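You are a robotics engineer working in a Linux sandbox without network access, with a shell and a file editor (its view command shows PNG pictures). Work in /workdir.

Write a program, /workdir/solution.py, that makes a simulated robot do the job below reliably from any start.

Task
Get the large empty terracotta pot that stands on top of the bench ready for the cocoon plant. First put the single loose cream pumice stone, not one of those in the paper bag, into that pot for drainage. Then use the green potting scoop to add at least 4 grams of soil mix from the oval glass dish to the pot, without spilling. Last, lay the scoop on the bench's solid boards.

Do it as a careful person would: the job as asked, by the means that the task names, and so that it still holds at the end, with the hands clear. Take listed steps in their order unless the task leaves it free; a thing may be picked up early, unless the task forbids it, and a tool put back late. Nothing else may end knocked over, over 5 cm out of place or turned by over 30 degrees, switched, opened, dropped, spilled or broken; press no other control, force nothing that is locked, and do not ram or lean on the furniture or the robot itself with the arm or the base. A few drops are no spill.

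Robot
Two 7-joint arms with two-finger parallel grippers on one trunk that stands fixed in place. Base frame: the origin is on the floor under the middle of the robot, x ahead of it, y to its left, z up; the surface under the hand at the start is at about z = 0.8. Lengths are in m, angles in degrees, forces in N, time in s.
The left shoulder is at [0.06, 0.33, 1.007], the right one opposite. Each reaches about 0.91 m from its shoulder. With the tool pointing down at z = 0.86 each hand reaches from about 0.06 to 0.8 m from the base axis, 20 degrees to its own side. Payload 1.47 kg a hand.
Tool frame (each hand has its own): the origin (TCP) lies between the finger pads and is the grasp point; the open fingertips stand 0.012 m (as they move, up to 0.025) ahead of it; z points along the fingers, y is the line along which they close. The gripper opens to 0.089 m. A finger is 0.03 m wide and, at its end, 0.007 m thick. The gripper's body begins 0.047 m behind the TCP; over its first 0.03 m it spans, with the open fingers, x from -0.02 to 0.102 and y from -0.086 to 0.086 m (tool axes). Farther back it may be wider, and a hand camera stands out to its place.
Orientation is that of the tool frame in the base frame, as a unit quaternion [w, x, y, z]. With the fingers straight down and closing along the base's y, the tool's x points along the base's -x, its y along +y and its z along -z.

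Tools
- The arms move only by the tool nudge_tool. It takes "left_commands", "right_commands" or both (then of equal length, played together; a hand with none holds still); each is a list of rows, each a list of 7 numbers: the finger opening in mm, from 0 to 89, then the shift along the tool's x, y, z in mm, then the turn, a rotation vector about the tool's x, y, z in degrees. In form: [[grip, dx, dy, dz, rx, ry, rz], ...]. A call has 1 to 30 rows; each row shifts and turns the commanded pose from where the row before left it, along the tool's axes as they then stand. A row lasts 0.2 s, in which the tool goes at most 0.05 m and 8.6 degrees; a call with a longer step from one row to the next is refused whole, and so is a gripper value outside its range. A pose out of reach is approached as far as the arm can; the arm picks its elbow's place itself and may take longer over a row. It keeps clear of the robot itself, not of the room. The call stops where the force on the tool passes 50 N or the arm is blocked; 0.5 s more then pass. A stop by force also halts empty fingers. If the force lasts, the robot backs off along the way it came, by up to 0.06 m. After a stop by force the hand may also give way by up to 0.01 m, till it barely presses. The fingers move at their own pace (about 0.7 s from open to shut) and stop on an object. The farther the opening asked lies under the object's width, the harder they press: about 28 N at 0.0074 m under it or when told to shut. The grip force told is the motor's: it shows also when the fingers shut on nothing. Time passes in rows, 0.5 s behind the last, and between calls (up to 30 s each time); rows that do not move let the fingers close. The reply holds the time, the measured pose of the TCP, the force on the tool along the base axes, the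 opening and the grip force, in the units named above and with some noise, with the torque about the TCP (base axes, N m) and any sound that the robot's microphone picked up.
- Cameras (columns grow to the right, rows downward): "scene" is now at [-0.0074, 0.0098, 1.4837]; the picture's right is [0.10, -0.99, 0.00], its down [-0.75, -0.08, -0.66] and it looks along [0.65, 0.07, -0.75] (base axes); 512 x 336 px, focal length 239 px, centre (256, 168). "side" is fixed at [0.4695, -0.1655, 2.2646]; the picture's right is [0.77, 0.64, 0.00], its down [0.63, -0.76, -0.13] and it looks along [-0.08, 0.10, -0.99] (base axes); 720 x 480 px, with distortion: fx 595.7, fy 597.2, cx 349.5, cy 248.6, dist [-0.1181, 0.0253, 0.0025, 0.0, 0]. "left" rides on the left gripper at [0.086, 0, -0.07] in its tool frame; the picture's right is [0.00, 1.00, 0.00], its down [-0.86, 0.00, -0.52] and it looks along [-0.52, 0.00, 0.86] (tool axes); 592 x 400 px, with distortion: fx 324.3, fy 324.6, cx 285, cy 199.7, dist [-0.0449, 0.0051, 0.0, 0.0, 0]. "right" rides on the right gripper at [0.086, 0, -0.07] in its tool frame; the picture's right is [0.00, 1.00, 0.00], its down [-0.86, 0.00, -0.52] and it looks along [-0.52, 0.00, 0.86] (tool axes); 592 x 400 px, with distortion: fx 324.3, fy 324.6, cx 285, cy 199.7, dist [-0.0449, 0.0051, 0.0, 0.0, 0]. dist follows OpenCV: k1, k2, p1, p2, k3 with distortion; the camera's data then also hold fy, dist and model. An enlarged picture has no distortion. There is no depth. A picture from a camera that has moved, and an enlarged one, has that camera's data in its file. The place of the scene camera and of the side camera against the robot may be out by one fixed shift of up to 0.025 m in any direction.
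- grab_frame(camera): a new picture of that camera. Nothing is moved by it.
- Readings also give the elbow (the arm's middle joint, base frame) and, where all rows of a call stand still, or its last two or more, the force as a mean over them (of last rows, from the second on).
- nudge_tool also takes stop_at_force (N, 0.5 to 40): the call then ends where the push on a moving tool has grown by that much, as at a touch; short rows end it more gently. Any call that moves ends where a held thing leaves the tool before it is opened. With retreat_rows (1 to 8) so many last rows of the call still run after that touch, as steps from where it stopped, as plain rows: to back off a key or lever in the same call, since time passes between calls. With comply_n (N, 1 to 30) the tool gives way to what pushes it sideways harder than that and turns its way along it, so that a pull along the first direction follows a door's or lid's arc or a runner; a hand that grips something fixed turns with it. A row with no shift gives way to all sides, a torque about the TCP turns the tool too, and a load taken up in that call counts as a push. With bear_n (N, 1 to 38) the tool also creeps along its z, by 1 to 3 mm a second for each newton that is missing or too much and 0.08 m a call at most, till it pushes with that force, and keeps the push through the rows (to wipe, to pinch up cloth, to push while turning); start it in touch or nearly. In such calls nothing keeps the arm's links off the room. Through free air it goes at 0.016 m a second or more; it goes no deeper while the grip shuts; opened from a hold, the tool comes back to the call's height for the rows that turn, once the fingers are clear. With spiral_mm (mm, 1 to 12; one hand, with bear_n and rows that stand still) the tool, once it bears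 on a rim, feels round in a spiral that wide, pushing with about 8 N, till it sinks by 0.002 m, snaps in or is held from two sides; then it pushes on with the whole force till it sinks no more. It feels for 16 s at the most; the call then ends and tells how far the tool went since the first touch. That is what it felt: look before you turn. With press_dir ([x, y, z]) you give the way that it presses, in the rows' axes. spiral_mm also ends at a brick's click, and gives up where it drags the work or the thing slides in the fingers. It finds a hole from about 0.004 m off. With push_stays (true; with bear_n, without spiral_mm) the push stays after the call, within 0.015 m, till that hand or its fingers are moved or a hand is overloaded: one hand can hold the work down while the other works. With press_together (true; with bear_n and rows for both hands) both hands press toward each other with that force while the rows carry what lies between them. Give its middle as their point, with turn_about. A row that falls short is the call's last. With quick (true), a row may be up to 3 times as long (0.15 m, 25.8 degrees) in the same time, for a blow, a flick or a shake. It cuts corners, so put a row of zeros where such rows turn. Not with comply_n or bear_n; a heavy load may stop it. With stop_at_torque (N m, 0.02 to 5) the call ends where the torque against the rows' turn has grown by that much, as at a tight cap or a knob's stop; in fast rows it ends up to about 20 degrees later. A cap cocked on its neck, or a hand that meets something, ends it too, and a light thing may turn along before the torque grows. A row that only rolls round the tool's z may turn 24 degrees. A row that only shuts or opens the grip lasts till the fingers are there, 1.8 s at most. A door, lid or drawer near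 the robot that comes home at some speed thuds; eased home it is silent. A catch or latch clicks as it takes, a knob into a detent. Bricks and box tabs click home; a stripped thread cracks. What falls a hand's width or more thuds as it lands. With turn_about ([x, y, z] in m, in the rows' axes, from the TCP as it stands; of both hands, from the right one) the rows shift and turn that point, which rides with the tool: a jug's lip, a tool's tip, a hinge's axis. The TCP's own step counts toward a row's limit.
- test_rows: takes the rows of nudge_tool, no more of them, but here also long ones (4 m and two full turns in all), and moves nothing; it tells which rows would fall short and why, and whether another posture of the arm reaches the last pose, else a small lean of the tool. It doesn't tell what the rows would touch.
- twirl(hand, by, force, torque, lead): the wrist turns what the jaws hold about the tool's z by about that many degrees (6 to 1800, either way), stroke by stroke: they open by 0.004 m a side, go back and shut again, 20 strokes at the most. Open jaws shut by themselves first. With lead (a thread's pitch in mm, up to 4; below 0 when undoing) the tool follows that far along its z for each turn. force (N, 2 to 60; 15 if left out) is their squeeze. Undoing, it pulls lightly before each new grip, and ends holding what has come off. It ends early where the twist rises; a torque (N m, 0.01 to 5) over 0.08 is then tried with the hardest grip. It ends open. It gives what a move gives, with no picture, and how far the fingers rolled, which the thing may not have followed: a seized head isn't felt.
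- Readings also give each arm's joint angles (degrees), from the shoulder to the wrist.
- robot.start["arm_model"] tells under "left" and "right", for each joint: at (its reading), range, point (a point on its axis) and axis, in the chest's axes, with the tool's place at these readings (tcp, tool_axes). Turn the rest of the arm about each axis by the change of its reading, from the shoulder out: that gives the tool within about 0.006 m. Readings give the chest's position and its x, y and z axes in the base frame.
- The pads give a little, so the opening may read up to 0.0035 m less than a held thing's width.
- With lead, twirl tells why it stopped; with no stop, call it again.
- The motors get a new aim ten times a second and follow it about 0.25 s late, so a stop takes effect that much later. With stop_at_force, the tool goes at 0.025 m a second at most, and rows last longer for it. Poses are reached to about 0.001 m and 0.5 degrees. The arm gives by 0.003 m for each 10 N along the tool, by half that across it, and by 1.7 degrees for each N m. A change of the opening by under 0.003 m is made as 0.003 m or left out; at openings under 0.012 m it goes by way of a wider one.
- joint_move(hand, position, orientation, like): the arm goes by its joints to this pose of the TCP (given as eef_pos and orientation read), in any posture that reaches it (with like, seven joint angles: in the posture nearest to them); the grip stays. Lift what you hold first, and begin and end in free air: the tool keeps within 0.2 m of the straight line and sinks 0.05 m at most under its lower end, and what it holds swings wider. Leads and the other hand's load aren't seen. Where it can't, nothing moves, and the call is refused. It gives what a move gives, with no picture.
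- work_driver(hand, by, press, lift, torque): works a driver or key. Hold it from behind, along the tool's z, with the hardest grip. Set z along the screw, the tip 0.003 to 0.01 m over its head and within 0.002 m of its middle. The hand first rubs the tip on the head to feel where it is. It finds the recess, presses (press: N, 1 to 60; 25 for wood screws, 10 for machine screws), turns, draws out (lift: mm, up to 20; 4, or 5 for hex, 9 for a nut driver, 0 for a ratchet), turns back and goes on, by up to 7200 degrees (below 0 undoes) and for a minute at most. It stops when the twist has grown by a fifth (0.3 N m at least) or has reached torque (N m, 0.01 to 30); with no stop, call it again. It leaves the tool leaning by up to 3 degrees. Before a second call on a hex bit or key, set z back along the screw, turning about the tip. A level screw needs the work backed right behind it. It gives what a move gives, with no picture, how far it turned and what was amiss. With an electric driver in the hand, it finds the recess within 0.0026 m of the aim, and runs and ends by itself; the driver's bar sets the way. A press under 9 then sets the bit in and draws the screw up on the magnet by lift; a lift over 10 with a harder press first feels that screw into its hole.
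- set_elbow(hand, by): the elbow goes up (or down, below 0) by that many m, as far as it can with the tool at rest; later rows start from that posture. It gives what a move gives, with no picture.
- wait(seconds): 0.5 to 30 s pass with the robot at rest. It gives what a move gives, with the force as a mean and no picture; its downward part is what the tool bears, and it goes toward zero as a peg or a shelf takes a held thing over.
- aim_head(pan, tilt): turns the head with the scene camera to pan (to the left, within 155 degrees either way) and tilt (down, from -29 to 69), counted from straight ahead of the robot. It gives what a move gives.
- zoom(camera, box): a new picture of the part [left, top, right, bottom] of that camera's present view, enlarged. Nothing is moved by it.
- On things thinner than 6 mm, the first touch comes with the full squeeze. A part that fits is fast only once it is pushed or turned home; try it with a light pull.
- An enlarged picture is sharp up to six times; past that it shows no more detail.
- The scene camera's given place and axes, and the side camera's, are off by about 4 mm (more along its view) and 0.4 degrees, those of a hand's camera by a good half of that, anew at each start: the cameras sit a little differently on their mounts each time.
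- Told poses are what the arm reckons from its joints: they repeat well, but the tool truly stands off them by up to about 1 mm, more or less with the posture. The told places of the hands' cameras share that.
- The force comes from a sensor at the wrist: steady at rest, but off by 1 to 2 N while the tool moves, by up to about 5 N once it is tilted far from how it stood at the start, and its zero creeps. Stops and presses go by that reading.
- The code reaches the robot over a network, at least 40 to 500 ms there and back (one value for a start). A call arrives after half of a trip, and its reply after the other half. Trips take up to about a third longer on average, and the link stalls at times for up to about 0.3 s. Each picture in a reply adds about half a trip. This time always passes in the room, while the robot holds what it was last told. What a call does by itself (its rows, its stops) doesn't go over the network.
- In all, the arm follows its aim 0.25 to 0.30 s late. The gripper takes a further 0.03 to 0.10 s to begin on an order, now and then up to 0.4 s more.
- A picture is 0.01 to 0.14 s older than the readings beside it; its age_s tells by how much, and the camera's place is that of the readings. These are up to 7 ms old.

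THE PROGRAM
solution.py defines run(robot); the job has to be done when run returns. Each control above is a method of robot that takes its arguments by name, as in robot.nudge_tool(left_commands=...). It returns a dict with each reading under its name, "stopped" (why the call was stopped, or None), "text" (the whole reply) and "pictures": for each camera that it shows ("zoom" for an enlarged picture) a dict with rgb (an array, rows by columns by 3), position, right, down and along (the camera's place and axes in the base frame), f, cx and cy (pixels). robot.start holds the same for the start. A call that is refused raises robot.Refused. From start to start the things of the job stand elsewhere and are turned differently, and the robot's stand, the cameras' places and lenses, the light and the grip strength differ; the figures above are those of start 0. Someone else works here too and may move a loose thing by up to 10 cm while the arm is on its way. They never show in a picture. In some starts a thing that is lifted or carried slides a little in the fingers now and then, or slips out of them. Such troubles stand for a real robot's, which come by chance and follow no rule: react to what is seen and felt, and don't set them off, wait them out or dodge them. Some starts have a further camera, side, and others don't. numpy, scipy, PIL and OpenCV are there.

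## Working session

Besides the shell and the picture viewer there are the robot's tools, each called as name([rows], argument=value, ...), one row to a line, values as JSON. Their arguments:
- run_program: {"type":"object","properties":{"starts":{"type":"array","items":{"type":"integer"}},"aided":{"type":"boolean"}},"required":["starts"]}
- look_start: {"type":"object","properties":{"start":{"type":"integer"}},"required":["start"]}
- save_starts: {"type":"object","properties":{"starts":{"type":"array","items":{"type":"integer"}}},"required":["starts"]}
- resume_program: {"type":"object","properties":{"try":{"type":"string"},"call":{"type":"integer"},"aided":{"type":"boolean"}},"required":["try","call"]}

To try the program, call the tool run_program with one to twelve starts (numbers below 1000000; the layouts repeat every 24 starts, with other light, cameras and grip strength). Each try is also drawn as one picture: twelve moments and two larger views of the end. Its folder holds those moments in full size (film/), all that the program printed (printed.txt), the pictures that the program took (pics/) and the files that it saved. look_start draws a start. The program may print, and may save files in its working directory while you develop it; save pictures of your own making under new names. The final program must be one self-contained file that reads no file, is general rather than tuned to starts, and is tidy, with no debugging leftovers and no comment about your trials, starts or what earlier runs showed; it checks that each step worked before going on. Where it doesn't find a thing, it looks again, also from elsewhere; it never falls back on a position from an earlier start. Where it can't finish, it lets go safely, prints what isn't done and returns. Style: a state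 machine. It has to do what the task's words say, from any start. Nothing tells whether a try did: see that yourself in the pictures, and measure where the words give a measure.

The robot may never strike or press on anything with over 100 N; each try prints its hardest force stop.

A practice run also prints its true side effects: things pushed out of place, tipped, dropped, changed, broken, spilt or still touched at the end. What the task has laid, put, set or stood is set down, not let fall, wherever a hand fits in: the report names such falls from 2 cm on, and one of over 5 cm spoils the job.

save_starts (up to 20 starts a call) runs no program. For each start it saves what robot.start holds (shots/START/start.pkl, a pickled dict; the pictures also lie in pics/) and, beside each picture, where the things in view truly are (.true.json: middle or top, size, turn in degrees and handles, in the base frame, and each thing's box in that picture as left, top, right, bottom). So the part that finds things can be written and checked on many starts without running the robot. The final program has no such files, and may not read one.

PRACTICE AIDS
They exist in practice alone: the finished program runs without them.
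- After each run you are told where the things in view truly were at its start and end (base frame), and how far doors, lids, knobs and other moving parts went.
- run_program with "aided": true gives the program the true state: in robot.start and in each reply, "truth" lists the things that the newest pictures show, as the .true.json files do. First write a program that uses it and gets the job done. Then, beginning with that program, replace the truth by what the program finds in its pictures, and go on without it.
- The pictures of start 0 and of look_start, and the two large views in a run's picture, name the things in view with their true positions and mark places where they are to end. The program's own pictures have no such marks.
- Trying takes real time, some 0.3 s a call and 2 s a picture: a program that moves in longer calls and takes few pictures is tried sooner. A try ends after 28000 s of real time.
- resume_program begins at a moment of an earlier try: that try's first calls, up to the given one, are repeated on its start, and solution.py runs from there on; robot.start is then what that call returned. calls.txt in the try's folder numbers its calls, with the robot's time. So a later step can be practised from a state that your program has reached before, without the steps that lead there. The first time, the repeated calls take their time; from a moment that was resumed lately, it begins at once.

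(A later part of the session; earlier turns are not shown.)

```bash
cd /workdir; cat dev/p_job.py
```

```text
# ---------------------------------------------------------------- the job

def home_in(name, place, go, see):
    """Go toward a thing and look again, till it is seen where the hand was aimed. Gives its place."""
    for _ in range(4):
        go(place)
        aimed, place = place, see(place)
        if place is None:
            raise Setback(f"the {name} is not where it was")
        if apart(aimed, place) < 0.01:
            return place
    raise Setback(f"the {name} does not stay in its place")


def scoop_grasp(scoop, lean, spot=SCOOP_GRASP):
    """The tool's pose that takes the scoop by a spot of its handle; as a rule just behind the bowl."""
    return scoop @ lying_scoop(np.zeros(3), 0.0).inverse() @ grasp_from_above(np.array([spot, 0.0, BENCH_Z]), 0.0, lean)


class Job:
    """The state machine. Each state is a method that returns the next state, or None at the end.

    align_head > survey > find_stone > pick_stone > place_stone > check_stone > survey >
    pick_scoop (or fetch_scoop) > dig > pour > lay_scoop > check_job. A setback leads by recover to a
    new survey; a state that keeps coming back leads to give_up. The left hand moves the stone, the
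    right one the scoop.
    """

    def __init__(self, robot):
        self.link = Link(robot)
        self.left, self.right = self.hands = Hand(self.link, "left"), Hand(self.link, "right")
        self.head, self.head_shift = None, np.zeros(3)
        self.bench = self.pot = self.dish = self.stone = self.scoop = None
        self.hold = None  # the scoop's pose in the right hand's frame
        self.scoop_home = self.bare_floor = None
        self.tried_places, self.tried_headings, self.failed_grasps = [], [], []
        self.stone_lifted = self.stone_in_pot = self.scoop_loaded = self.scoop_laid = False
        self.poured = 0.0
        self.visits = Counter()

    def run(self):
        state = self.align_head
        while state:
            name = state.__name__
            self.visits[name] += 1
            log('==', name, self.link.readings['time_s'])  # DEV
            if self.visits[name] > MORE_PATIENCE.get(name, PATIENCE):
                state = self.give_up
            try:
                state = state()
            except (Setback, ValueError, cv2.error) as setback:  # the last two: a picture that shows too little
                print(f"{name}: {setback}")
                log('!!', setback)  # DEV
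                state = self.recover

    def next_step(self):
        if not self.stone_in_pot:
            if self.left.holds:
                return self.place_stone
            return self.check_stone if self.stone_lifted else self.find_stone
        if self.right.holds:
            return self.dig if self.poured < ENOUGH else self.lay_scoop
        return self.check_job if self.scoop_laid and self.poured >= ENOUGH else self.pick_scoop

    # ---- looking and planning

    def head_view(self, middle=None, half=None):
        """The head camera's view, or an enlarged one of the bench round middle."""
        if middle is None:
            view = self.head = View(self.link.call("grab_frame", camera="scene")["pictures"]["scene"])
        else:
            corners = self.head.pixels(at_height(middle, BENCH_Z) + 1.15 * half * CIRCLE)
            size = np.array(self.head.rgb.shape[1::-1])
            box = np.r_[np.clip(corners.min(0), 0, size - 40), np.clip(corners.max(0), 40, size)]
            view = View(self.link.call("zoom", camera="scene", box=box.astype(int).tolist())["pictures"]["zoom"])
        view.eye += self.head_shift
        return view

    def hand_views(self):
        """Views of the whole bench from the free hands, each with the place that it looks at."""
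        for hand in self.hands:
            if not hand.holds:
                for y in (0.4, 0.1):
                    place = WORK_MIDDLE + [0.0, y * hand.outward, 0.0]
                    self.work_with(hand).travel(hand.over(place, 1.24))
                    yield hand.look(), place

    def search(self, find, name, view):
        """Find a thing in the given view, or else from elsewhere."""
        found = find(view, WORK_MIDDLE, WORK_HALF)
        if found is not None:
            return found
        for view, place in self.hand_views():
            found = find(view, place, (0.3, 0.4))
            if found is not None:
                return found
        raise Setback(f"the {name} is not to be seen")

    def work_with(self, hand):
        (self.right if hand is self.left else self.left).park()
        return hand

    def crowding(self, pose, opening, margin=GRASP_MARGINS[1]):
        """How deep the hand's outermost points would reach into things, in sum; more where a grasp has failed."""
        points = pose.apply(hand_bulk(opening))
        heights = self.bench.height_at(points, margin)
        heights[apart(points, self.pot) < POT_RADIUS + 0.012] = POT_RIM_Z - BENCH_Z
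        heights[oval_radius(self.dish, points, DISH_HALF_AXES + 0.012) < 1] = DISH_RIM_Z - BENCH_Z
        heights[oval_radius(self.dish, points, SOIL_HALF_AXES) < 0.9] = 0.0
        depths = np.maximum(BENCH_Z + heights + 0.006 - points[:, 2], 0) * (heights > 0)
        return float(depths.sum() + 0.02 * sum(map(pose.resembles, self.failed_grasps)))

    def clearance(self, points):
        """About how far the points lie from the pot and the dish."""
        to_dish = (oval_radius(self.dish, points, DISH_HALF_AXES) - 1) * DISH_HALF_AXES[1]
        return np.minimum(to_dish, apart(points, self.pot) - POT_RADIUS)

    def lift(self, hand, edge):
        """Lift a thing with the given edge, but first bring it in from the bench's front, low over the boards."""
        z = hand.pose.p[2] + CARRY_Z - edge[:, 2].min()
        low, inward = hand.pose.raised(0.02), np.zeros(3)
        hand.move(low, step=0.008)
        room = WORK_MIDDLE[0] + 0.04 - edge[:, 0].max()
        for shift in np.arange(0.01, room, 0.01)[:, None] * toward(0):
            close = self.clearance(edge + shift).min() < 0.015 or self.bench.height_at(edge + shift, 0.015).any()
            if close or self.crowding(Pose(low.p + shift, low.R), hand.width, SHIFT_MARGIN):
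                break
            inward = shift
        log('inward', inward)  # DEV
        hand.move(Pose(low.p + inward, low.R), Pose(at_height(low.p + inward, z), low.R))

    # ---- getting one's bearings

    def align_head(self):
        """The head camera's place is known only roughly: compare its view of the pot with a hand's."""
        for hand in self.hands:
            hand.park()
        self.link.call("aim_head", pan=0, tilt=55)
        rough = find_pot(self.head_view(), WORK_MIDDLE, WORK_HALF)
        if rough is not None:
            hand = self.right if rough[1] < 0 else self.left
            hand.travel(hand.over(rough, 1.18))
            exact = find_pot(hand.look(), rough, 0.045)
            if exact is not None:
                self.head_shift += exact - rough
        log('shift', self.head_shift)  # DEV
        return self.survey

    def survey(self):
        for hand in self.hands:
            hand.park()
        view = self.head_view()
        self.pot = self.search(find_pot, "pot", view)
        self.dish = self.search(find_dish, "dish", view)
        self.scoop = find_scoop(view, WORK_MIDDLE, WORK_HALF)
        things = [np.vstack([at_height(self.pot, BENCH_Z + z) + r * CIRCLE for z, r in POT_PROFILE]),
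                  np.vstack([self.dish.raised(dz).apply(CIRCLE * DISH_HALF_AXES) for dz in (-0.03, 0.012)])]
        if self.scoop:
            things.append(self.scoop.apply(SCOOP_OUTLINE))
        self.bench = Bench(view, things)
        cv2.imwrite('bench%d.png' % self.visits['survey'], np.clip(self.bench.plan.rgb * np.where(self.bench.room > 0, 1, .6)[..., None] + self.bench.heights[..., None] * [0, 900, 0], 0, 255).astype(np.uint8)[::-1, ::-1, ::-1])  # DEV
        return self.next_step()

    def recover(self):
        """Put a held scoop back, emptied over the dish; get the hands clear of the bench; look afresh."""
        if self.right.holds:
            lowest = (self.right.pose @ self.hold).apply(SCOOP_OUTLINE)[:, 2].min()
            self.right.rise(self.right.pose.p[2] + CARRY_Z - lowest)
            if self.scoop_loaded:
                self.scoop_loaded = False
                self.carry_over(self.dish.p)
                rocks = [(0.885, -25, 0), (0.865, -65, 0), (0.865, -65, 25), (0.865, -65, -25), (CARRY_Z, -10, 0)]
                self.right.move(*(self.scoop_at(self.dish.p, -0.02, *rock) for rock in rocks), step=0.008, spin=4)
                log('left in the bowl', 1e4 * self.check_hold())  # DEV
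            self.right.put_back()
        self.scoop_loaded = False
        for hand in self.hands:
            hand.rise(0.96)
            if not hand.holds and hand.opening != WIDE_OPEN:
                hand.grip(WIDE_OPEN)
        return self.survey if self.head else self.align_head

    # ---- the stone

    def stone_candidates(self):
        """Places that may be the stone: on the boards, in the dish, and as the hands' cameras see them."""
        for y in (0.42, 0.0, -0.42):
            middle = WORK_MIDDLE + [0.0, y, 0.0]
            places = find_stones(self.head_view(middle, 0.28), middle, (0.25, 0.28), 0.35)
            yield from filter(self.bench.surrounds, places)
        self.left.travel(self.left.over(self.dish.p, 1.15))
        yield from find_stones_on_soil(self.left.look(), self.dish)
        for view, place in self.hand_views():
            yield from filter(self.bench.surrounds, find_stones(view, place, (0.25, 0.3), 0.25))

    def find_stone(self):
        self.left.park()
        for place in self.stone_candidates():
            if all(apart(place, other) > 0.02 for other in self.tried_places):
                self.stone = place
                self.tried_places.append(place)
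                return self.pick_stone
        self.tried_places.clear()
        raise Setback("the stone is not to be seen")

    def stone_grasp(self):
        """A grasp with room round the hand, from a side that has not been tried yet."""
        under, away = self.stone - STONE_MIDDLE * UP, heading_of(self.stone - self.left.shoulder)

        def cost(choice):
            heading, lean = choice
            tried = sum(abs((heading - other + 90) % 180 - 90) < 25 for other in self.tried_headings)
            crowding = self.crowding(grasp_from_above(under, heading, lean), STONE_OPENING)
            return 50 * crowding + tried + abs(heading - away + 20) / 400 + abs(lean) / 30

        choices = sorted(product(away + np.arange(-90, 91, 15), (0, 15, -12, -21)), key=cost)
        return self.left.reachable((grasp_from_above(under, *choice) for choice in choices), TRAVEL_Z - BENCH_Z)

    def pick_stone(self):
        hand, on_soil = self.work_with(self.left), self.stone[2] > SOIL_Z
        grasp = self.stone_grasp()
        self.tried_headings.append(heading_of(grasp.R[:, 0]))
        hand.grip(STONE_OPENING)
        hand.travel(grasp.raised(0.16))
        for likeness, height in ((0.46, 0.075), (0.28, 0.04)):
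            view = hand.look()
            seen = find_stones_on_soil(view, self.dish) if on_soil else find_stones(view, self.stone, 0.15, likeness)
            if not seen:
                raise Setback("the stone is not where it seemed to be")
            self.tried_places.clear()
            shift, self.stone = seen[0] - self.stone, seen[0]
            if np.linalg.norm(shift) > 0.03:
                return self.pick_stone
            grasp = Pose(grasp.p + shift, grasp.R)
            hand.move(grasp.raised(height))
        if hand.feel(grasp, force=5) and hand.pose.p[2] > grasp.p[2] + (0.015 if on_soil else 0.005):
            raise Setback("the fingers met something on their way down")
        hand.take()
        if not 0.016 < hand.width < 0.036:
            hand.grip(STONE_OPENING)
            raise Setback("the fingers did not close on the stone")
        self.stone_lifted = True
        self.lift(hand, self.stone + 0.02 * CIRCLE)
        return self.place_stone

    def place_stone(self):
        """Lower the stone into the pot till the hand's knuckles are just above the rim, and let go."""
        hand = self.work_with(self.left)

        def in_mouth(pot):
            turns = (tool_axes(heading_of(pot - hand.shoulder), lean) for lean in (0, 10, 20, 30, 40))
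            return hand.reachable((Pose(pot + 0.01 * UP - R @ KNUCKLES, R) for R in turns), 0.1)

        self.pot = home_in("pot", self.pot, lambda pot: hand.move(in_mouth(pot).raised(0.1)),
                           lambda pot: self.spot_pot(hand, pot))
        low = in_mouth(self.pot)
        hand.move(low.raised(0.07))
        if hand.feel(low, force=2.5):
            if hand.pose.p[2] > low.p[2] + 0.014:
                raise Setback("the hand met the pot too early")
            hand.move(hand.pose.raised(0.003))
        hand.grip(hand.width + 0.007)
        hand.move(low.raised(0.1))
        return self.check_stone

    def spot_pot(self, hand, near):
        """The pot's place as the hand's camera sees it, or else the head's."""
        seen = find_pot(hand.look(), near, 0.14)
        return find_pot(self.head_view(), near, 0.25) if seen is None else seen

    def look_into_pot(self):
        hand = self.work_with(self.left)
        hand.rise(0.98)
        hand.grip(WIDE_OPEN)
        self.pot = home_in("pot", self.pot, lambda pot: hand.travel(hand.over(pot, 1.12)),
                           lambda pot: self.spot_pot(hand, pot))
        return PotFloor(hand.look(), self.pot)

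    def check_stone(self):
        self.bare_floor = self.look_into_pot()
        log('stone area', 1e4 * self.bare_floor.stone_area())  # DEV
        self.stone_in_pot, self.stone_lifted = self.bare_floor.stone_area() > STONE_IN_POT, False
        return self.survey

    # ---- the scoop

    def locate_scoop(self):
        """The exact pose of the scoop, which lies on the boards under the right hand."""
        view = self.right.look()
        rough = find_scoop(view, self.scoop.p, 0.22)
        if rough is None:
            raise Setback("the scoop is not where it was")
        scoop = fit_scoop(view, rough, SLACK_ON_BOARDS)[0]
        return lying_scoop(scoop.p, heading_of(scoop.R[:, 0]))

    def locate_fallen_scoop(self):
        """The pose of a scoop that may lie on or in something, from two views by the right hand."""
        def look(place):
            self.right.travel(self.right.over(place, 1.2))
            view = self.right.look()
            return view, sight_scoop(view, place)

        for place in ([self.scoop.p] if self.scoop else []) + [self.pot, self.dish.p]:
            with suppress(Setback):
                view, sight = look(place)
                across = toward(heading_of(sight[1] - sight[0]) + 90)
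                across *= np.sign(across @ (view.eye - sight[1]))
                other_view, other_sight = look(view.eye - 0.08 * across)
                return triangulate_scoop([view, other_view], [sight, other_sight])
        return self.search(find_scoop, "scoop", self.head_view())

    def check_hold(self):
        """See how the scoop sits in the fingers now. Gives the area of soil in its bowl."""
        view, tool = self.right.look(), self.right.pose
        scoop, share = fit_scoop(view, tool @ self.hold, SLACK_IN_HAND)
        h = tool.inverse() @ scoop; log('hold', share, h.p, np.degrees(np.arcsin(h.R[2, 0])), np.degrees(np.arcsin(h.R[1, 2])), 'load', 1e4 * soil_in_bowl(view, scoop, tool))  # DEV
        if share < 0.35 or not self.right.holds:
            raise Setback("the scoop does not sit in the fingers as it should")
        self.hold = tool.inverse() @ scoop
        return soil_in_bowl(view, scoop, tool)

    def scoop_at(self, place, ahead, z, pitch, roll=0.0):
        """The tool's pose that has the scoop's tip at height z, so far ahead of a place."""
        axes = scoop_axes(SCOOP_HEADING, pitch, roll)
        tip = at_height(place + ahead * toward(SCOOP_HEADING), z)
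        return Pose(tip - axes @ SCOOP_TIP, axes) @ self.hold.inverse()

    def digging_lean(self, scoop):
        """The lean for a grasp to dig with; None if the scoop does not lie free, or is out of such reach."""
        if self.clearance(scoop.apply(SCOOP_OUTLINE)).min() > 0:
            for margin, lean in product(GRASP_MARGINS, SCOOP_LEANS):
                grasp = scoop_grasp(scoop, lean)
                if not self.crowding(grasp, SCOOP_OPENING, margin) and self.right.reaches(grasp, 0.22):
                    return lean
        return None

    def take_scoop(self, grasp):
        hand = self.right
        self.failed_grasps.append(grasp)
        if hand.feel(grasp.raised(-0.008), force=4) and hand.pose.p[2] > grasp.p[2] + 0.008:
            raise Setback("the fingers met something on their way down")
        hand.move(hand.pose.raised(0.002))
        hand.take()
        if not hand.holds or hand.width > 0.014:
            hand.grip(SCOOP_OPENING)
            raise Setback("the fingers did not close on the scoop")
        self.failed_grasps.pop()
        self.hold, self.scoop_laid = hand.pose.inverse() @ self.scoop, False
        if self.scoop_home is None:
            self.scoop_home = self.scoop.p
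        self.lift(hand, self.scoop.apply(SCOOP_OUTLINE))

    def pick_scoop(self):
        hand = self.work_with(self.right)
        lean = self.scoop and self.digging_lean(self.scoop)
        log('lean', lean)  # DEV
        if not lean:
            return self.fetch_scoop
        hand.grip(WIDE_OPEN)
        hand.travel(scoop_grasp(self.scoop, lean).raised(0.2))
        for height in (0.07, 0.03):
            aimed, self.scoop = self.scoop, self.locate_scoop()
            log('scoop at', self.scoop.p, heading_of(self.scoop.R[:, 0]))  # DEV
            if apart(aimed.apply(SCOOP_OUTLINE), self.scoop.apply(SCOOP_OUTLINE)).max() > 0.035:
                return self.pick_scoop
            hand.opening = SCOOP_OPENING
            hand.move(scoop_grasp(self.scoop, lean).raised(height))
        self.take_scoop(scoop_grasp(self.scoop, lean))
        return self.next_step()

    def fetch_scoop(self):
        """Take a scoop that lies awkwardly wherever the hand has room; unless that suits digging, lay it down anew."""
        hand = self.work_with(self.right)
        hand.grip(WIDE_OPEN)
        self.scoop = self.locate_fallen_scoop()
        choices = product((SCOOP_GRASP, *SPARE_GRASPS), SCOOP_LEANS + SPARE_LEANS)
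        grasps = {scoop_grasp(self.scoop, lean, spot): (spot, lean) for spot, lean in choices}
        grasp = hand.reachable(sorted(grasps, key=lambda pose: self.crowding(pose, SCOOP_OPENING, 0.0)), 0.15)
        spot, lean = grasps[grasp]
        log('fetch', spot, lean, self.crowding(grasp, SCOOP_OPENING))  # DEV
        hand.grip(SCOOP_OPENING)
        hand.travel(grasp.raised(0.08))
        self.take_scoop(grasp)
        return self.next_step() if spot == SCOOP_GRASP and lean in SCOOP_LEANS else self.lay_scoop

    def spot_dish(self, near):
        dish = find_dish(self.head_view(), near, 0.35)
        self.dish = dish or self.dish
        return dish and dish.p

    def dig(self):
        """Draw the scoop through the soil, and rock off over the dish whatever sits loosely."""
        hand = self.work_with(self.right)
        hand.carry(self.scoop_at(self.dish.p, 0.0, CARRY_Z, 0))
        for z, aside in STROKES:
            self.check_hold()
            middle = home_in("dish", self.dish.p, lambda dish: hand.move(self.scoop_at(dish, -0.04, 0.915, -25)),
                             self.spot_dish)
            at = middle + aside * toward(SCOOP_HEADING + 90)
            hand.move(self.scoop_at(at, -0.06, 0.885, -35))
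            self.scoop_loaded = True
            stroke = [(-0.055, z + 0.022, -35), (-0.03, z + 0.002, -35), (0.005, z, -28)]
            hand.feel(*(self.scoop_at(at, *point) for point in stroke), force=8)
            out = [(0.015, 0.85, -20), (0.02, 0.89, -8), (0.02, 0.915, 0)]
            hand.move(*(self.scoop_at(at, *point) for point in out), step=0.006, spin=3)
            self.check_hold()
            rocks = [(0, 22), (0, -22), (-18, 0), (0, 22), (0, -22), (0, 0)]
            hand.move(*(self.scoop_at(at, 0.02, 0.915, *rock) for rock in rocks), spin=6)
            load = self.check_hold()
            if load + self.poured >= ENOUGH:
                break
        if load <= EMPTY:
            raise Setback("the scoop came up empty")
        self.carry_over(self.dish.p)
        return self.pour

    def carry_over(self, place):
        self.right.move(self.scoop_at(place, 0.03, CARRY_Z, 0), step=0.016, spin=2)

    def pour(self):
        """Tip the scoop over the middle of the pot's mouth till its bowl is seen to be empty."""
        def pose(ahead, above, pitch, roll=0.0):
            tool = self.scoop_at(self.pot, ahead, POT_RIM_Z + above, pitch, roll)
            return tool.raised(max(0.0, POT_RIM_Z + 0.008 - tool.apply(CAMERA_CORNER)[2]))

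        hand = self.right
        self.pot = home_in("pot", self.pot, self.carry_over, lambda pot: self.spot_pot(hand, pot))
        load = self.check_hold()
        way = [(0.02, 0.018, -20), (0.008, -0.005, -40), (-0.003, -0.015, -60), (-0.008, -0.015, -80)]
        hand.move(*(pose(*point) for point in way), step=0.005, spin=3)
        for pitch in (-100, -108, -115):
            hand.move(*(pose(-0.012, -0.012, pitch, roll) for roll in (0, 15, -15, 0)), step=0.012, spin=5)
            left_over = self.check_hold()
            if left_over <= EMPTY:
                break
        self.poured, self.scoop_loaded = self.poured + load - left_over, left_over > EMPTY
        hand.move(pose(-0.005, 0.02, -80), pose(0.01, 0.045, -45), pose(0.03, 0.06, -10))
        if self.scoop_loaded:
            raise Setback("soil stays in the scoop")
        return self.next_step()

    def resting_places(self):
        """Poses of the scoop on bare boards, clear of everything and handy; near where it lay first."""
        places = grid(self.scoop_home, 0.3, 0.015).reshape(-1, 3)
        rated = []
        for heading in (60, 90, 30, 120):
            points = places[:, None] + SCOOP_OUTLINE[::8] @ turn("z", heading).T
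            room = np.minimum(self.bench.room_at(points), self.clearance(points)).min(1)
            costs = apart(places, self.scoop_home) - 10 * np.minimum(room, 0.045) + abs(heading - 60) / 1000
            rated += [(costs[k], k, heading) for k in np.flatnonzero(room > 0.015)]
        rests = (lying_scoop(places[k], heading) for _, k, heading in sorted(rated))
        return filter(self.digging_lean, rests)

    def lay_scoop(self):
        hand = self.work_with(self.right)
        tools = (rest @ self.hold.inverse() for rest in self.resting_places())
        down = hand.reachable((tool for tool in tools if not self.crowding(tool, SCOOP_OPENING)), 0.2)
        self.scoop = down @ self.hold
        hand.carry(down.raised(CARRY_Z - SCOOP_REST_Z))
        hand.move(down.raised(0.05))
        with suppress(Setback):  # an odd grasp may hide the scoop; the touch tells enough then
            self.check_hold()
        down = self.scoop @ self.hold.inverse()
        hand.move(down.raised(0.03))
        if not hand.feel(down.raised(-0.015), force=2.5) or hand.pose.p[2] > down.p[2] + 0.024:
            raise Setback("the scoop did not come to rest on the boards")
        hand.grip(SCOOP_OPENING)
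        hand.move(hand.pose.raised(0.03), step=0.01)
        hand.opening = WIDE_OPEN
        hand.move(down.raised(0.18))
        self.scoop = self.locate_scoop()
        if self.bench.room_at(self.scoop.apply(SCOOP_OUTLINE)).min() <= 0:
            raise Setback("the scoop does not lie on the bare boards")
        self.scoop_laid = True
        return self.next_step()

    # ---- the end

    def check_job(self):
        soil = self.look_into_pot().soil_area(self.bare_floor)
        print('soil area %.1f' % (1e4 * soil), 'poured %.1f' % (1e4 * self.poured), {k: n for k, n in self.visits.items() if n > 1})  # DEV
        if soil < ENOUGH_IN_POT:
            self.poured = 0.0
            raise Setback("there is too little soil in the pot")
        self.left.park()
        print("Done: the stone and the soil mix are in the pot, and the scoop lies on the bench.")
        return None

    def give_up(self):
        """Put what the hands hold back where it was taken from, park them, and tell what is left to do."""
        for hand in self.hands:
            for step in (hand.put_back, hand.park):
                try:
                    step()
                except Setback as setback:
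                    print(f"give_up: {setback}")
        steps = {"the stone is not in the pot": self.stone_in_pot,
                 "the pot is not seen to hold 4 g of soil mix": self.poured >= ENOUGH,
                 "the scoop has not been laid on the boards": self.scoop_laid}
        missing = [text for text, done in steps.items() if not done] or ["the result could not be checked"]
        print(f"Not done: {'; '.join(missing)}.")
        return None


def run(robot):
    Job(robot).run()
```

```bash
cd /workdir; cat dev/p_head.py dev/p_arm.py
```

```text
"""Put the pumice stone into the terracotta pot, add a scoop of soil mix, lay the scoop down.

The job is a state machine (class Job). The head camera finds things roughly; a hand camera
looks again just before each approach, and each step is checked before the next begins.
Lengths are in metres, angles in degrees, and places in the base frame.
"""
from collections import Counter
from contextlib import suppress
from itertools import product

import cv2
import numpy as np
from scipy import ndimage
from scipy.optimize import least_squares
from scipy.spatial.transform import Rotation

UP = np.array([0.0, 0.0, 1.0])

# The bench, and the part of it that is searched.
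BENCH_Z = 0.8
WORK_MIDDLE, WORK_HALF = np.array([0.45, 0.0, BENCH_Z]), (0.32, 0.72)
TALLEST_CLUTTER = 0.12
GRASP_MARGINS = (0.02, 0.008, 0.0)  # between a hand and clutter: ample, usual, least
SHIFT_MARGIN = 0.05  # the same, while it moves low over the boards

# The stone, the pot (its profile gives heights and outer radii) and the dish with the soil.
STONE_MIDDLE = 0.011  # over what it lies on
POT_PROFILE = np.array([(0.0, 0.044), (0.078, 0.0575), (0.08, 0.0615), (0.098, 0.063)])
POT_FLOOR_Z, POT_RIM_Z, POT_RADIUS = BENCH_Z + 0.004, BENCH_Z + 0.098, 0.063
SOIL_Z, SOIL_HALF_AXES = BENCH_Z + 0.04, np.array([0.14, 0.092, 0.0])
DISH_RIM_Z, DISH_HALF_AXES = BENCH_Z + 0.052, np.array([0.16, 0.112, 0.0])

# The scoop. Its frame lies at the middle of its length: x toward the bowl's tip, z out of the bowl.
HANDLE_EDGE = [(-0.095, 0.0015), (-0.085, 0.0035), (-0.07, 0.005), (-0.035, 0.0055), (0.02, 0.0038)]
BOWL_EDGE = [(0.0205, 0.006), (0.024, 0.0135), (0.04, 0.021), (0.078, 0.021), (0.09, 0.017), (0.095, 0.007)]
SCOOP_TIP = np.array([0.095, 0.0, 0.0])
SCOOP_REST_Z, SCOOP_REST_PITCH = BENCH_Z + 0.0112, 5.0
GREEN = 0.16  # the least Tones.green of its paint
# How far a guess at its pose may be out: along its x, y and z, and about them.
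SLACK_ON_BOARDS = np.array([0.01, 0.01, 0.001, 1, 1, 6])
SLACK_IN_HAND = np.array([0.012, 0.002, 0.004, 3, 6, 1.5])

# Points of a hand, in its tool's frame, and openings of the fingers.
CAMERA, CAMERA_CORNER, KNUCKLES = np.array([(0.086, 0, -0.07), (0.102, 0, -0.047), (0, 0, -0.044)])
FINGERTIPS = 0.0245
WIDE_OPEN, STONE_OPENING, SCOOP_OPENING = 0.089, 0.055, 0.034

# How things are held and carried.
SCOOP_GRASP, SCOOP_LEANS = -0.003, (26, 19, 12, 4)  # to dig: the fingertips' x on the scoop, the hand's lean
SPARE_GRASPS, SPARE_LEANS = (-0.03, -0.05, -0.07), (-4, -12)
SCOOP_HEADING = 120.0  # while digging and pouring
TRAVEL_Z = 1.05  # of an empty hand
CARRY_Z = 0.955  # of a held thing: just over all that stands on the boards
STROKES = [(0.823, 0.0), (0.82, 0.025), (0.82, -0.025)]  # through the soil: the tip's z, and how far aside

# The stone and the soil are measured by the area that they cover (square metres).
STONE_IN_POT = 2e-4
EMPTY = 0.3e-4  # of the scoop's bowl: less than one grain
ENOUGH = 11e-4  # of the scoop's bowl: about 8 g
ENOUGH_IN_POT = 20e-4  # of the pot's floor: over 5 g

# How often a state may be entered before the job is given up.
PATIENCE = 8
MORE_PATIENCE = {"find_stone": 12, "pick_stone": 14, "survey": 24, "recover": 20}


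def log(*a):  # DEV
    f = lambda x: '(' + ' '.join(f(y) for y in x) + ')' if isinstance(x, (tuple, list, np.ndarray)) else '%.4g' % round(float(x), 4) if isinstance(x, (float, np.floating)) else str(x)  # DEV
    open('log.txt', 'a').write(' '.join(f(x) for x in a) + '\n')  # DEV


class Setback(Exception):
    """A step did not go as planned; the job has to look again before it goes on."""


class Refusal(Setback):
    """The robot refused a call, and nothing has moved."""


# ---------------------------------------------------------------- geometry

def turn(axis, degrees):
    return Rotation.from_euler(axis, degrees, degrees=True).as_matrix()


def toward(heading):
    return turn("z", heading)[:, 0]


def heading_of(vector):
    return float(np.degrees(np.arctan2(vector[1], vector[0])))


def pitch_of(direction):
    return float(np.degrees(np.arcsin(direction[2])))


def at_height(place, z):
    return np.array([place[0], place[1], z])


def apart(a, b):
    """The level distance between places."""
    return np.linalg.norm((a - b)[..., :2], axis=-1)


def grid(middle, half, step):
    """Level points, step apart, up to half (one length, or one for x and one for y) from middle."""
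    xs, ys = (np.arange(-round(h / step), round(h / step) + 1) * step for h in np.broadcast_to(half, 2))
    return np.stack(np.meshgrid(xs, ys, [0.0], indexing="ij"), -1)[:, :, 0] + middle


class Pose:
    """A rigid frame: its origin p and its axes, the columns of R."""

    def __init__(self, p, R):
        self.p, self.R = np.array(p, float), np.array(R, float)

    def __matmul__(self, other):
        return Pose(self.apply(other.p), self.R @ other.R)

    def apply(self, points):
        return np.asarray(points) @ self.R.T + self.p

    def inverse(self):
        return Pose(-self.R.T @ self.p, self.R.T)

    def raised(self, dz):
        return Pose(self.p + dz * UP, self.R)

    def resembles(self, other):
        return np.linalg.norm(self.p - other.p) < 0.015 and np.abs(self.R - other.R).max() < 0.08


def tool_axes(heading, lean=0.0):
    """Fingers down and the camera toward heading; lean swings the fingertips that way too."""
    return turn("z", heading + 180) @ np.diag([-1.0, 1.0, -1.0]) @ turn("y", lean)


def scoop_axes(heading, pitch, roll=0.0):
    return turn("z", heading) @ turn("y", -pitch) @ turn("x", roll)


def lying_scoop(place, heading):
    return Pose(at_height(place, SCOOP_REST_Z), scoop_axes(heading, SCOOP_REST_PITCH))


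def oval_radius(frame, points, half_axes):
    """How far out the points lie in a level oval round the frame's origin: 1 at its edge."""
    return np.linalg.norm(frame.inverse().apply(points)[..., :2] / half_axes[:2], axis=-1)


def outline(edge, spacing=0.002):
    """Evenly spaced points round a flat, symmetric shape, given one of its halves."""
    corners = np.array(edge + [(s, -w) for s, w in edge[::-1]] + edge[:1])
    along = np.r_[0, np.cumsum(np.linalg.norm(np.diff(corners, axis=0), axis=1))]
    marks = np.arange(0, along[-1], spacing)
    return np.stack([np.interp(marks, along, corners[:, 0]), np.interp(marks, along, corners[:, 1]), 0 * marks], 1)


CIRCLE = np.array([toward(a) for a in range(0, 360, 10)])
SCOOP_OUTLINE = outline(HANDLE_EDGE + BOWL_EDGE)


# ---------------------------------------------------------------- the robot

class Kinematics:
    """One arm's joints, to find postures with the elbow up and every joint well inside its range."""

    def __init__(self, start, side):
        model = start["arm_model"][side]
        chest = Pose(start["chest position"], np.transpose(start["chest axes"]))
        self.home = np.radians(model["at"])
        self.low, self.high = np.radians(model["range"]).T
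        self.points = chest.apply(model["point"])
        self.axes = np.array(model["axis"]) @ chest.R.T
        self.axes /= np.linalg.norm(self.axes, axis=1, keepdims=True)
        self.tool = chest @ Pose(model["tcp"], Rotation.from_matrix(np.transpose(model["tool_axes"])).as_matrix())

    def forward(self, joints):
        frame, points, axes = Pose(np.zeros(3), np.eye(3)), [], []
        turns = Rotation.from_rotvec(self.axes * (joints - self.home)[:, None]).as_matrix()
        for point, axis, R in zip(self.points, self.axes, turns):
            points.append(frame.apply(point))
            axes.append(frame.R @ axis)
            frame = frame @ Pose(point - R @ point, R)
        return frame @ self.tool, np.array(points), np.array(axes)

    def _descend(self, goal, joints, steps=70):
        for step in range(steps):
            tool, points, axes = self.forward(joints)
            error = np.r_[goal.p - tool.p, 0.3 * Rotation.from_matrix(goal.R @ tool.R.T).as_rotvec()]
            jacobian = np.vstack([np.cross(axes, tool.p - points).T, 0.3 * axes.T])
            inverse = jacobian.T @ np.linalg.inv(jacobian @ jacobian.T + 1e-4 * np.eye(6))
            change = inverse @ error
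            if step < steps - 10:
                strain = (2 * joints - self.low - self.high) / (self.high - self.low)
                wish = -2.0 * strain ** 7 - 0.05 * strain
                wish[:3] += 2.0 * np.cross(axes[:3], points[3] - points[:3])[:, 2]
                change += 0.3 * (wish - inverse @ jacobian @ wish)
            joints = np.clip(joints + change / max(1.0, 4 * np.abs(change).max()), self.low, self.high)
        return joints, np.linalg.norm(error), points[3, 2]

    def solve(self, goal, present):
        """A good posture (degrees) that reaches the goal, or None."""
        present, postures = np.radians(present), []
        for wrist in (-130, 0, 130):
            joints, error, elbow = self._descend(goal, np.radians([20, 0, 0, 90, 0, 90, wrist]))
            margin = np.minimum(joints - self.low, self.high - joints).min()
            if error < 0.002 and margin > 0.1 and elbow > 1.04:
                cost = 3 * max(0.0, 0.5 - margin) - 3 * elbow + 0.05 * np.abs(joints - present).sum()
                postures.append((cost, np.degrees(joints).tolist()))
        return min(postures)[1] if postures else None


class Link:
    """The robot's controls, with the newest readings."""

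    def __init__(self, robot):
        self.robot, self.readings = robot, dict(robot.start)

    def call(self, control, **arguments):
        try:
            reply = getattr(self.robot, control)(**arguments)
        except self.robot.Refused as refusal:
            raise Refusal(f"{control} was refused: {refusal}") from refusal
        self.readings.update(reply)
        if reply.get('truth'): log('  truth', *[(t['name'][:5], t['centre'], t['yaw'], t['tilt']) for t in (reply['truth']['things'] if isinstance(reply['truth'], dict) else reply['truth']) if t['name'] in ('pumice stone', 'large terracotta pot', 'green potting scoop', 'oval glass dish')])  # DEV
        return reply


class Hand:
    def __init__(self, link, side):
        self.link, self.side = link, side
        self.kinematics = Kinematics(link.robot.start, side)
        self.shoulder = self.kinematics.points[1]
        self.outward = 1.0 if side == "left" else -1.0
        self.opening, self.taken_at = WIDE_OPEN, None

    @property
    def pose(self):
        w, x, y, z = self.link.readings[f"{self.side}_orientation"]
        return Pose(self.link.readings[f"{self.side}_eef_pos"], Rotation.from_quat([x, y, z, w]).as_matrix())

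    @property
    def width(self):
        return self.link.readings[f"{self.side}_width"]

    @property
    def joints(self):
        return self.link.readings[f"{self.side}_joint angles"]

    @property
    def holds(self):
        return self.opening == 0 and self.width > 0.003

    def look(self):
        return View(self.link.call("grab_frame", camera=self.side)["pictures"][self.side])

    def posture(self, pose):
        return self.kinematics.solve(pose, self.joints)

    def reaches(self, pose, rise=0.0):
        """Whether the arm can take the pose, also when it is raised by rise."""
        return bool(self.posture(pose) and (not rise or self.posture(pose.raised(rise))))

    def reachable(self, poses, rise=0.0):
        """The first of the poses that the arm reaches."""
        for pose in poses:
            if self.reaches(pose, rise):
                return pose
        raise Setback(f"the place is out of the {self.side} hand's reach")

    def _rows(self, poses, step, spin):
        rows, last = [], self.pose
        for pose in poses:
            start, way = last, last.inverse() @ pose
            twist = Rotation.from_matrix(way.R).as_rotvec(degrees=True)
            count = int(max(np.linalg.norm(way.p) / step, np.linalg.norm(twist) / spin)) + 1
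            for share in np.arange(1, count + 1) / count:
                now = start @ Pose(share * way.p, Rotation.from_rotvec(share * twist, degrees=True).as_matrix())
                shift = (last.inverse() @ now).p
                rows.append([1000.0 * self.opening, *(1000 * shift).tolist(), *(twist / count).tolist()])
                last = now
        return rows

    def _play(self, rows, **options):
        held = self.holds
        for first in range(0, len(rows), 30):
            commands = {f"{self.side}_commands": rows[first:first + 30]}
            stopped = self.link.call("nudge_tool", **commands, **options)["stopped"]
            r = self.link.readings; log('  nudge t', r['time_s'], self.side, self.pose.p, 'w', self.width, 'F', r[self.side + '_force'], np.round(r[self.side + '_joint angles']), stopped)  # DEV
            if held and not self.holds:
                raise Setback(f"the {self.side} hand lost what it held")
            if stopped:
                return stopped
        return None

    def move(self, *poses, step=0.03, spin=7.0):
        """Go through the poses along straight lines, by at most step and spin in 0.2 s."""
        stopped = self._play(self._rows(poses, step, spin))
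        if stopped or np.linalg.norm(self.pose.p - poses[-1].p) > 0.012:
            raise Setback(f"the {self.side} hand fell short: {stopped or 'out of reach'}")

    def feel(self, *poses, force):
        """Go slowly through the poses till the hand meets something; tells whether it did."""
        return bool(self._play(self._rows(poses, 0.004, 3.0), stop_at_force=force))

    def grip(self, opening):
        self.opening = opening
        self._play([[1000.0 * opening] + [0.0] * 6])

    def take(self):
        self.taken_at = self.pose
        self.grip(0.0)

    def put_back(self):
        """Lower what the hand holds where it was taken, till it touches, and let go."""
        if self.holds:
            self.carry(self.taken_at.raised(CARRY_Z - BENCH_Z))
            self.feel(self.taken_at.raised(-0.01), force=2.5)
            self.grip(self.width + 0.025)

    def rise(self, z=TRAVEL_Z):
        """Go straight up to z, as far as the arm allows."""
        if self.pose.p[2] < z - 0.01:
            self._play(self._rows([self.pose.raised(z - self.pose.p[2])], 0.03, 7.0))

    def _swing(self, pose, joints):
        held = self.holds
        x, y, z, w = Rotation.from_matrix(pose.R).as_quat().tolist()
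        reply = self.link.call("joint_move", hand=self.side, position=pose.p.tolist(), orientation=[w, x, y, z],
                               like=joints)
        r = self.link.readings; log('  joint t', r['time_s'], self.side, self.pose.p, 'w', self.width, np.round(r[self.side + '_joint angles']), reply['stopped'])  # DEV
        if reply["stopped"] or held and not self.holds:
            raise Setback(f"the {self.side} hand's move was cut short: {reply['stopped'] or 'it lost what it held'}")

    def travel(self, pose):
        """Go by the joints, well above the bench, into a good posture; then down to the pose."""
        self.rise()
        above = pose.raised(max(0.0, TRAVEL_Z - pose.p[2]))
        joints = self.posture(above)
        if joints is None:
            raise Setback(f"the place is out of the {self.side} hand's reach")
        try:
            self._swing(above, joints)
        except Refusal:
            log('!! refused')  # DEV
            self.link.call("set_elbow", hand=self.side, by=0.2)
            self.move(above)
        if above.p[2] > pose.p[2]:
            self.move(pose)

    def carry(self, pose):
        """Go straight to a pose, turning the way round that suits the wrist; if that falls short, by the joints."""
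        ends, joints = (self.pose, pose), self.posture(pose)
        if joints:
            halfway = self.kinematics.forward(np.radians(np.add(self.joints, joints) / 2))[0]
            turned = [turn("z", heading_of(halfway.R[:, 1]) - heading_of(end.R[:, 1])) @ end.R for end in ends]
            midway = Pose((self.pose.p + pose.p) / 2, Rotation.from_matrix(turned).mean().as_matrix())
            log('carry', joints)  # DEV
            if stopped := self._play(self._rows([midway, pose], 0.03, 7.0)):
                raise Setback(f"the {self.side} hand was stopped on its way: {stopped}")
        if not self.pose.resembles(pose):
            log('!! carry fell short')  # DEV
            self.travel(pose)

    def park(self):
        aside = Pose([0.44, 0.5 * self.outward, 1.16], tool_axes(0.0))
        if np.linalg.norm(self.pose.p - aside.p) > 0.02:
            self.travel(aside)

    def over(self, place, z):
        """A pose that has the camera right above a place, at height z, looking down at it."""
        away = heading_of(place - self.shoulder)
        turns = (tool_axes(away + swing, lean) for lean in (24, 12) for swing in (0, 40, -40, 80, -80))
        return self.reachable(Pose(at_height(place, z) - R @ CAMERA, R) for R in turns)


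def grasp_from_above(place, heading, lean):
    """The tool's pose that has the shut fingers' tips all but touching a place on a level surface."""
    axes = tool_axes(heading, lean)
    fingertips = place + (0.002 + 0.015 * np.sin(np.radians(abs(lean)))) * UP
    return Pose(fingertips - axes @ [0.0, 0.0, FINGERTIPS], axes)


def hand_bulk(opening):
    """Outermost points of a hand, in its tool's frame."""
    finger, knuckle = opening / 2 + 0.007, 0.053 + 0.37 * opening
    half = [(0.015, finger, 0.02), (-0.015, finger, 0.02), (0.015, finger + 0.02, -0.01),
            (-0.015, finger + 0.02, -0.01), (0.02, knuckle, -0.047), (-0.02, knuckle, -0.047),
            (0.06, 0.03, -0.047), (0.102, 0.03, -0.047), *np.linspace((-0.067, 0.02, -0.075), (-0.12, 0.04, -0.2), 7)]
    return np.array(half + [(x, -y, z) for x, y, z in half])
```

```bash
cd /workdir; python - <<'E'
from PIL import Image, ImageDraw
def sheet(run, names, out, cols=3):
    ims=[Image.open(f'runs/{run}/pics/{n}.png').convert('RGB').resize((592,400)) for n in names]
    S=Image.new('RGB',(592*cols,400*((len(ims)+cols-1)//cols)))
    for i,(im,n) in enumerate(zip(ims,names)):
        ImageDraw.Draw(im).text((5,5),n,fill=(255,255,0))
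        S.paste(im,(592*(i%cols),400*(i//cols)))
    S.save(out)
sheet('039_start390',['062_right','069_right','073_right','074_right','081_right','085_right','089_right','090_right','094_right','103_right','105_right','100_scene'],'dev/s390.png')
E
ls runs/039_start391/pics | grep png | tr '\n' ' '; sed -n 34,62p runs/039_start391/calls.txt
```

```text
000_left.png 000_right.png 000_scene.png 000_side.png 005_scene.png 007_right.png 009_scene.png 010_zoom.png 015_left.png 017_left.png 026_left.png 039_left.png 040_left.png 044_scene.png 048_right.png 051_right.png 063_scene.png 067_right.png 070_right.png 080_right.png 083_scene.png 088_right.png 092_right.png 093_right.png 095_scene.png 100_right.png 104_right.png 108_right.png 109_right.png 113_right.png 118_right.png 124_right.png 131_left.png 132_left.png 34 50.5 s nudge_tool
35 53.2 s joint_move
36 53.3 s grab_frame
37 55.5 s nudge_tool
38 57.3 s joint_move
39 58.2 s nudge_tool
40 58.3 s grab_frame
41 60.4 s nudge_tool
42 60.5 s grab_frame
43 61.9 s nudge_tool
44 64.7 s nudge_tool
45 65.6 s nudge_tool
46 66.6 s nudge_tool
47 67.9 s nudge_tool
48 69.9 s nudge_tool
49 71.3 s nudge_tool
50 72.6 s nudge_tool
51 74.5 s joint_move
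52 74.6 s grab_frame
53 76.8 s nudge_tool
54 78.7 s joint_move
55 79.5 s nudge_tool
56 79.7 s grab_frame
57 81.7 s nudge_tool
58 81.8 s grab_frame
59 83.2 s nudge_tool
60 85.9 s nudge_tool
61 86.8 s nudge_tool
62 88.1 s nudge_tool
```

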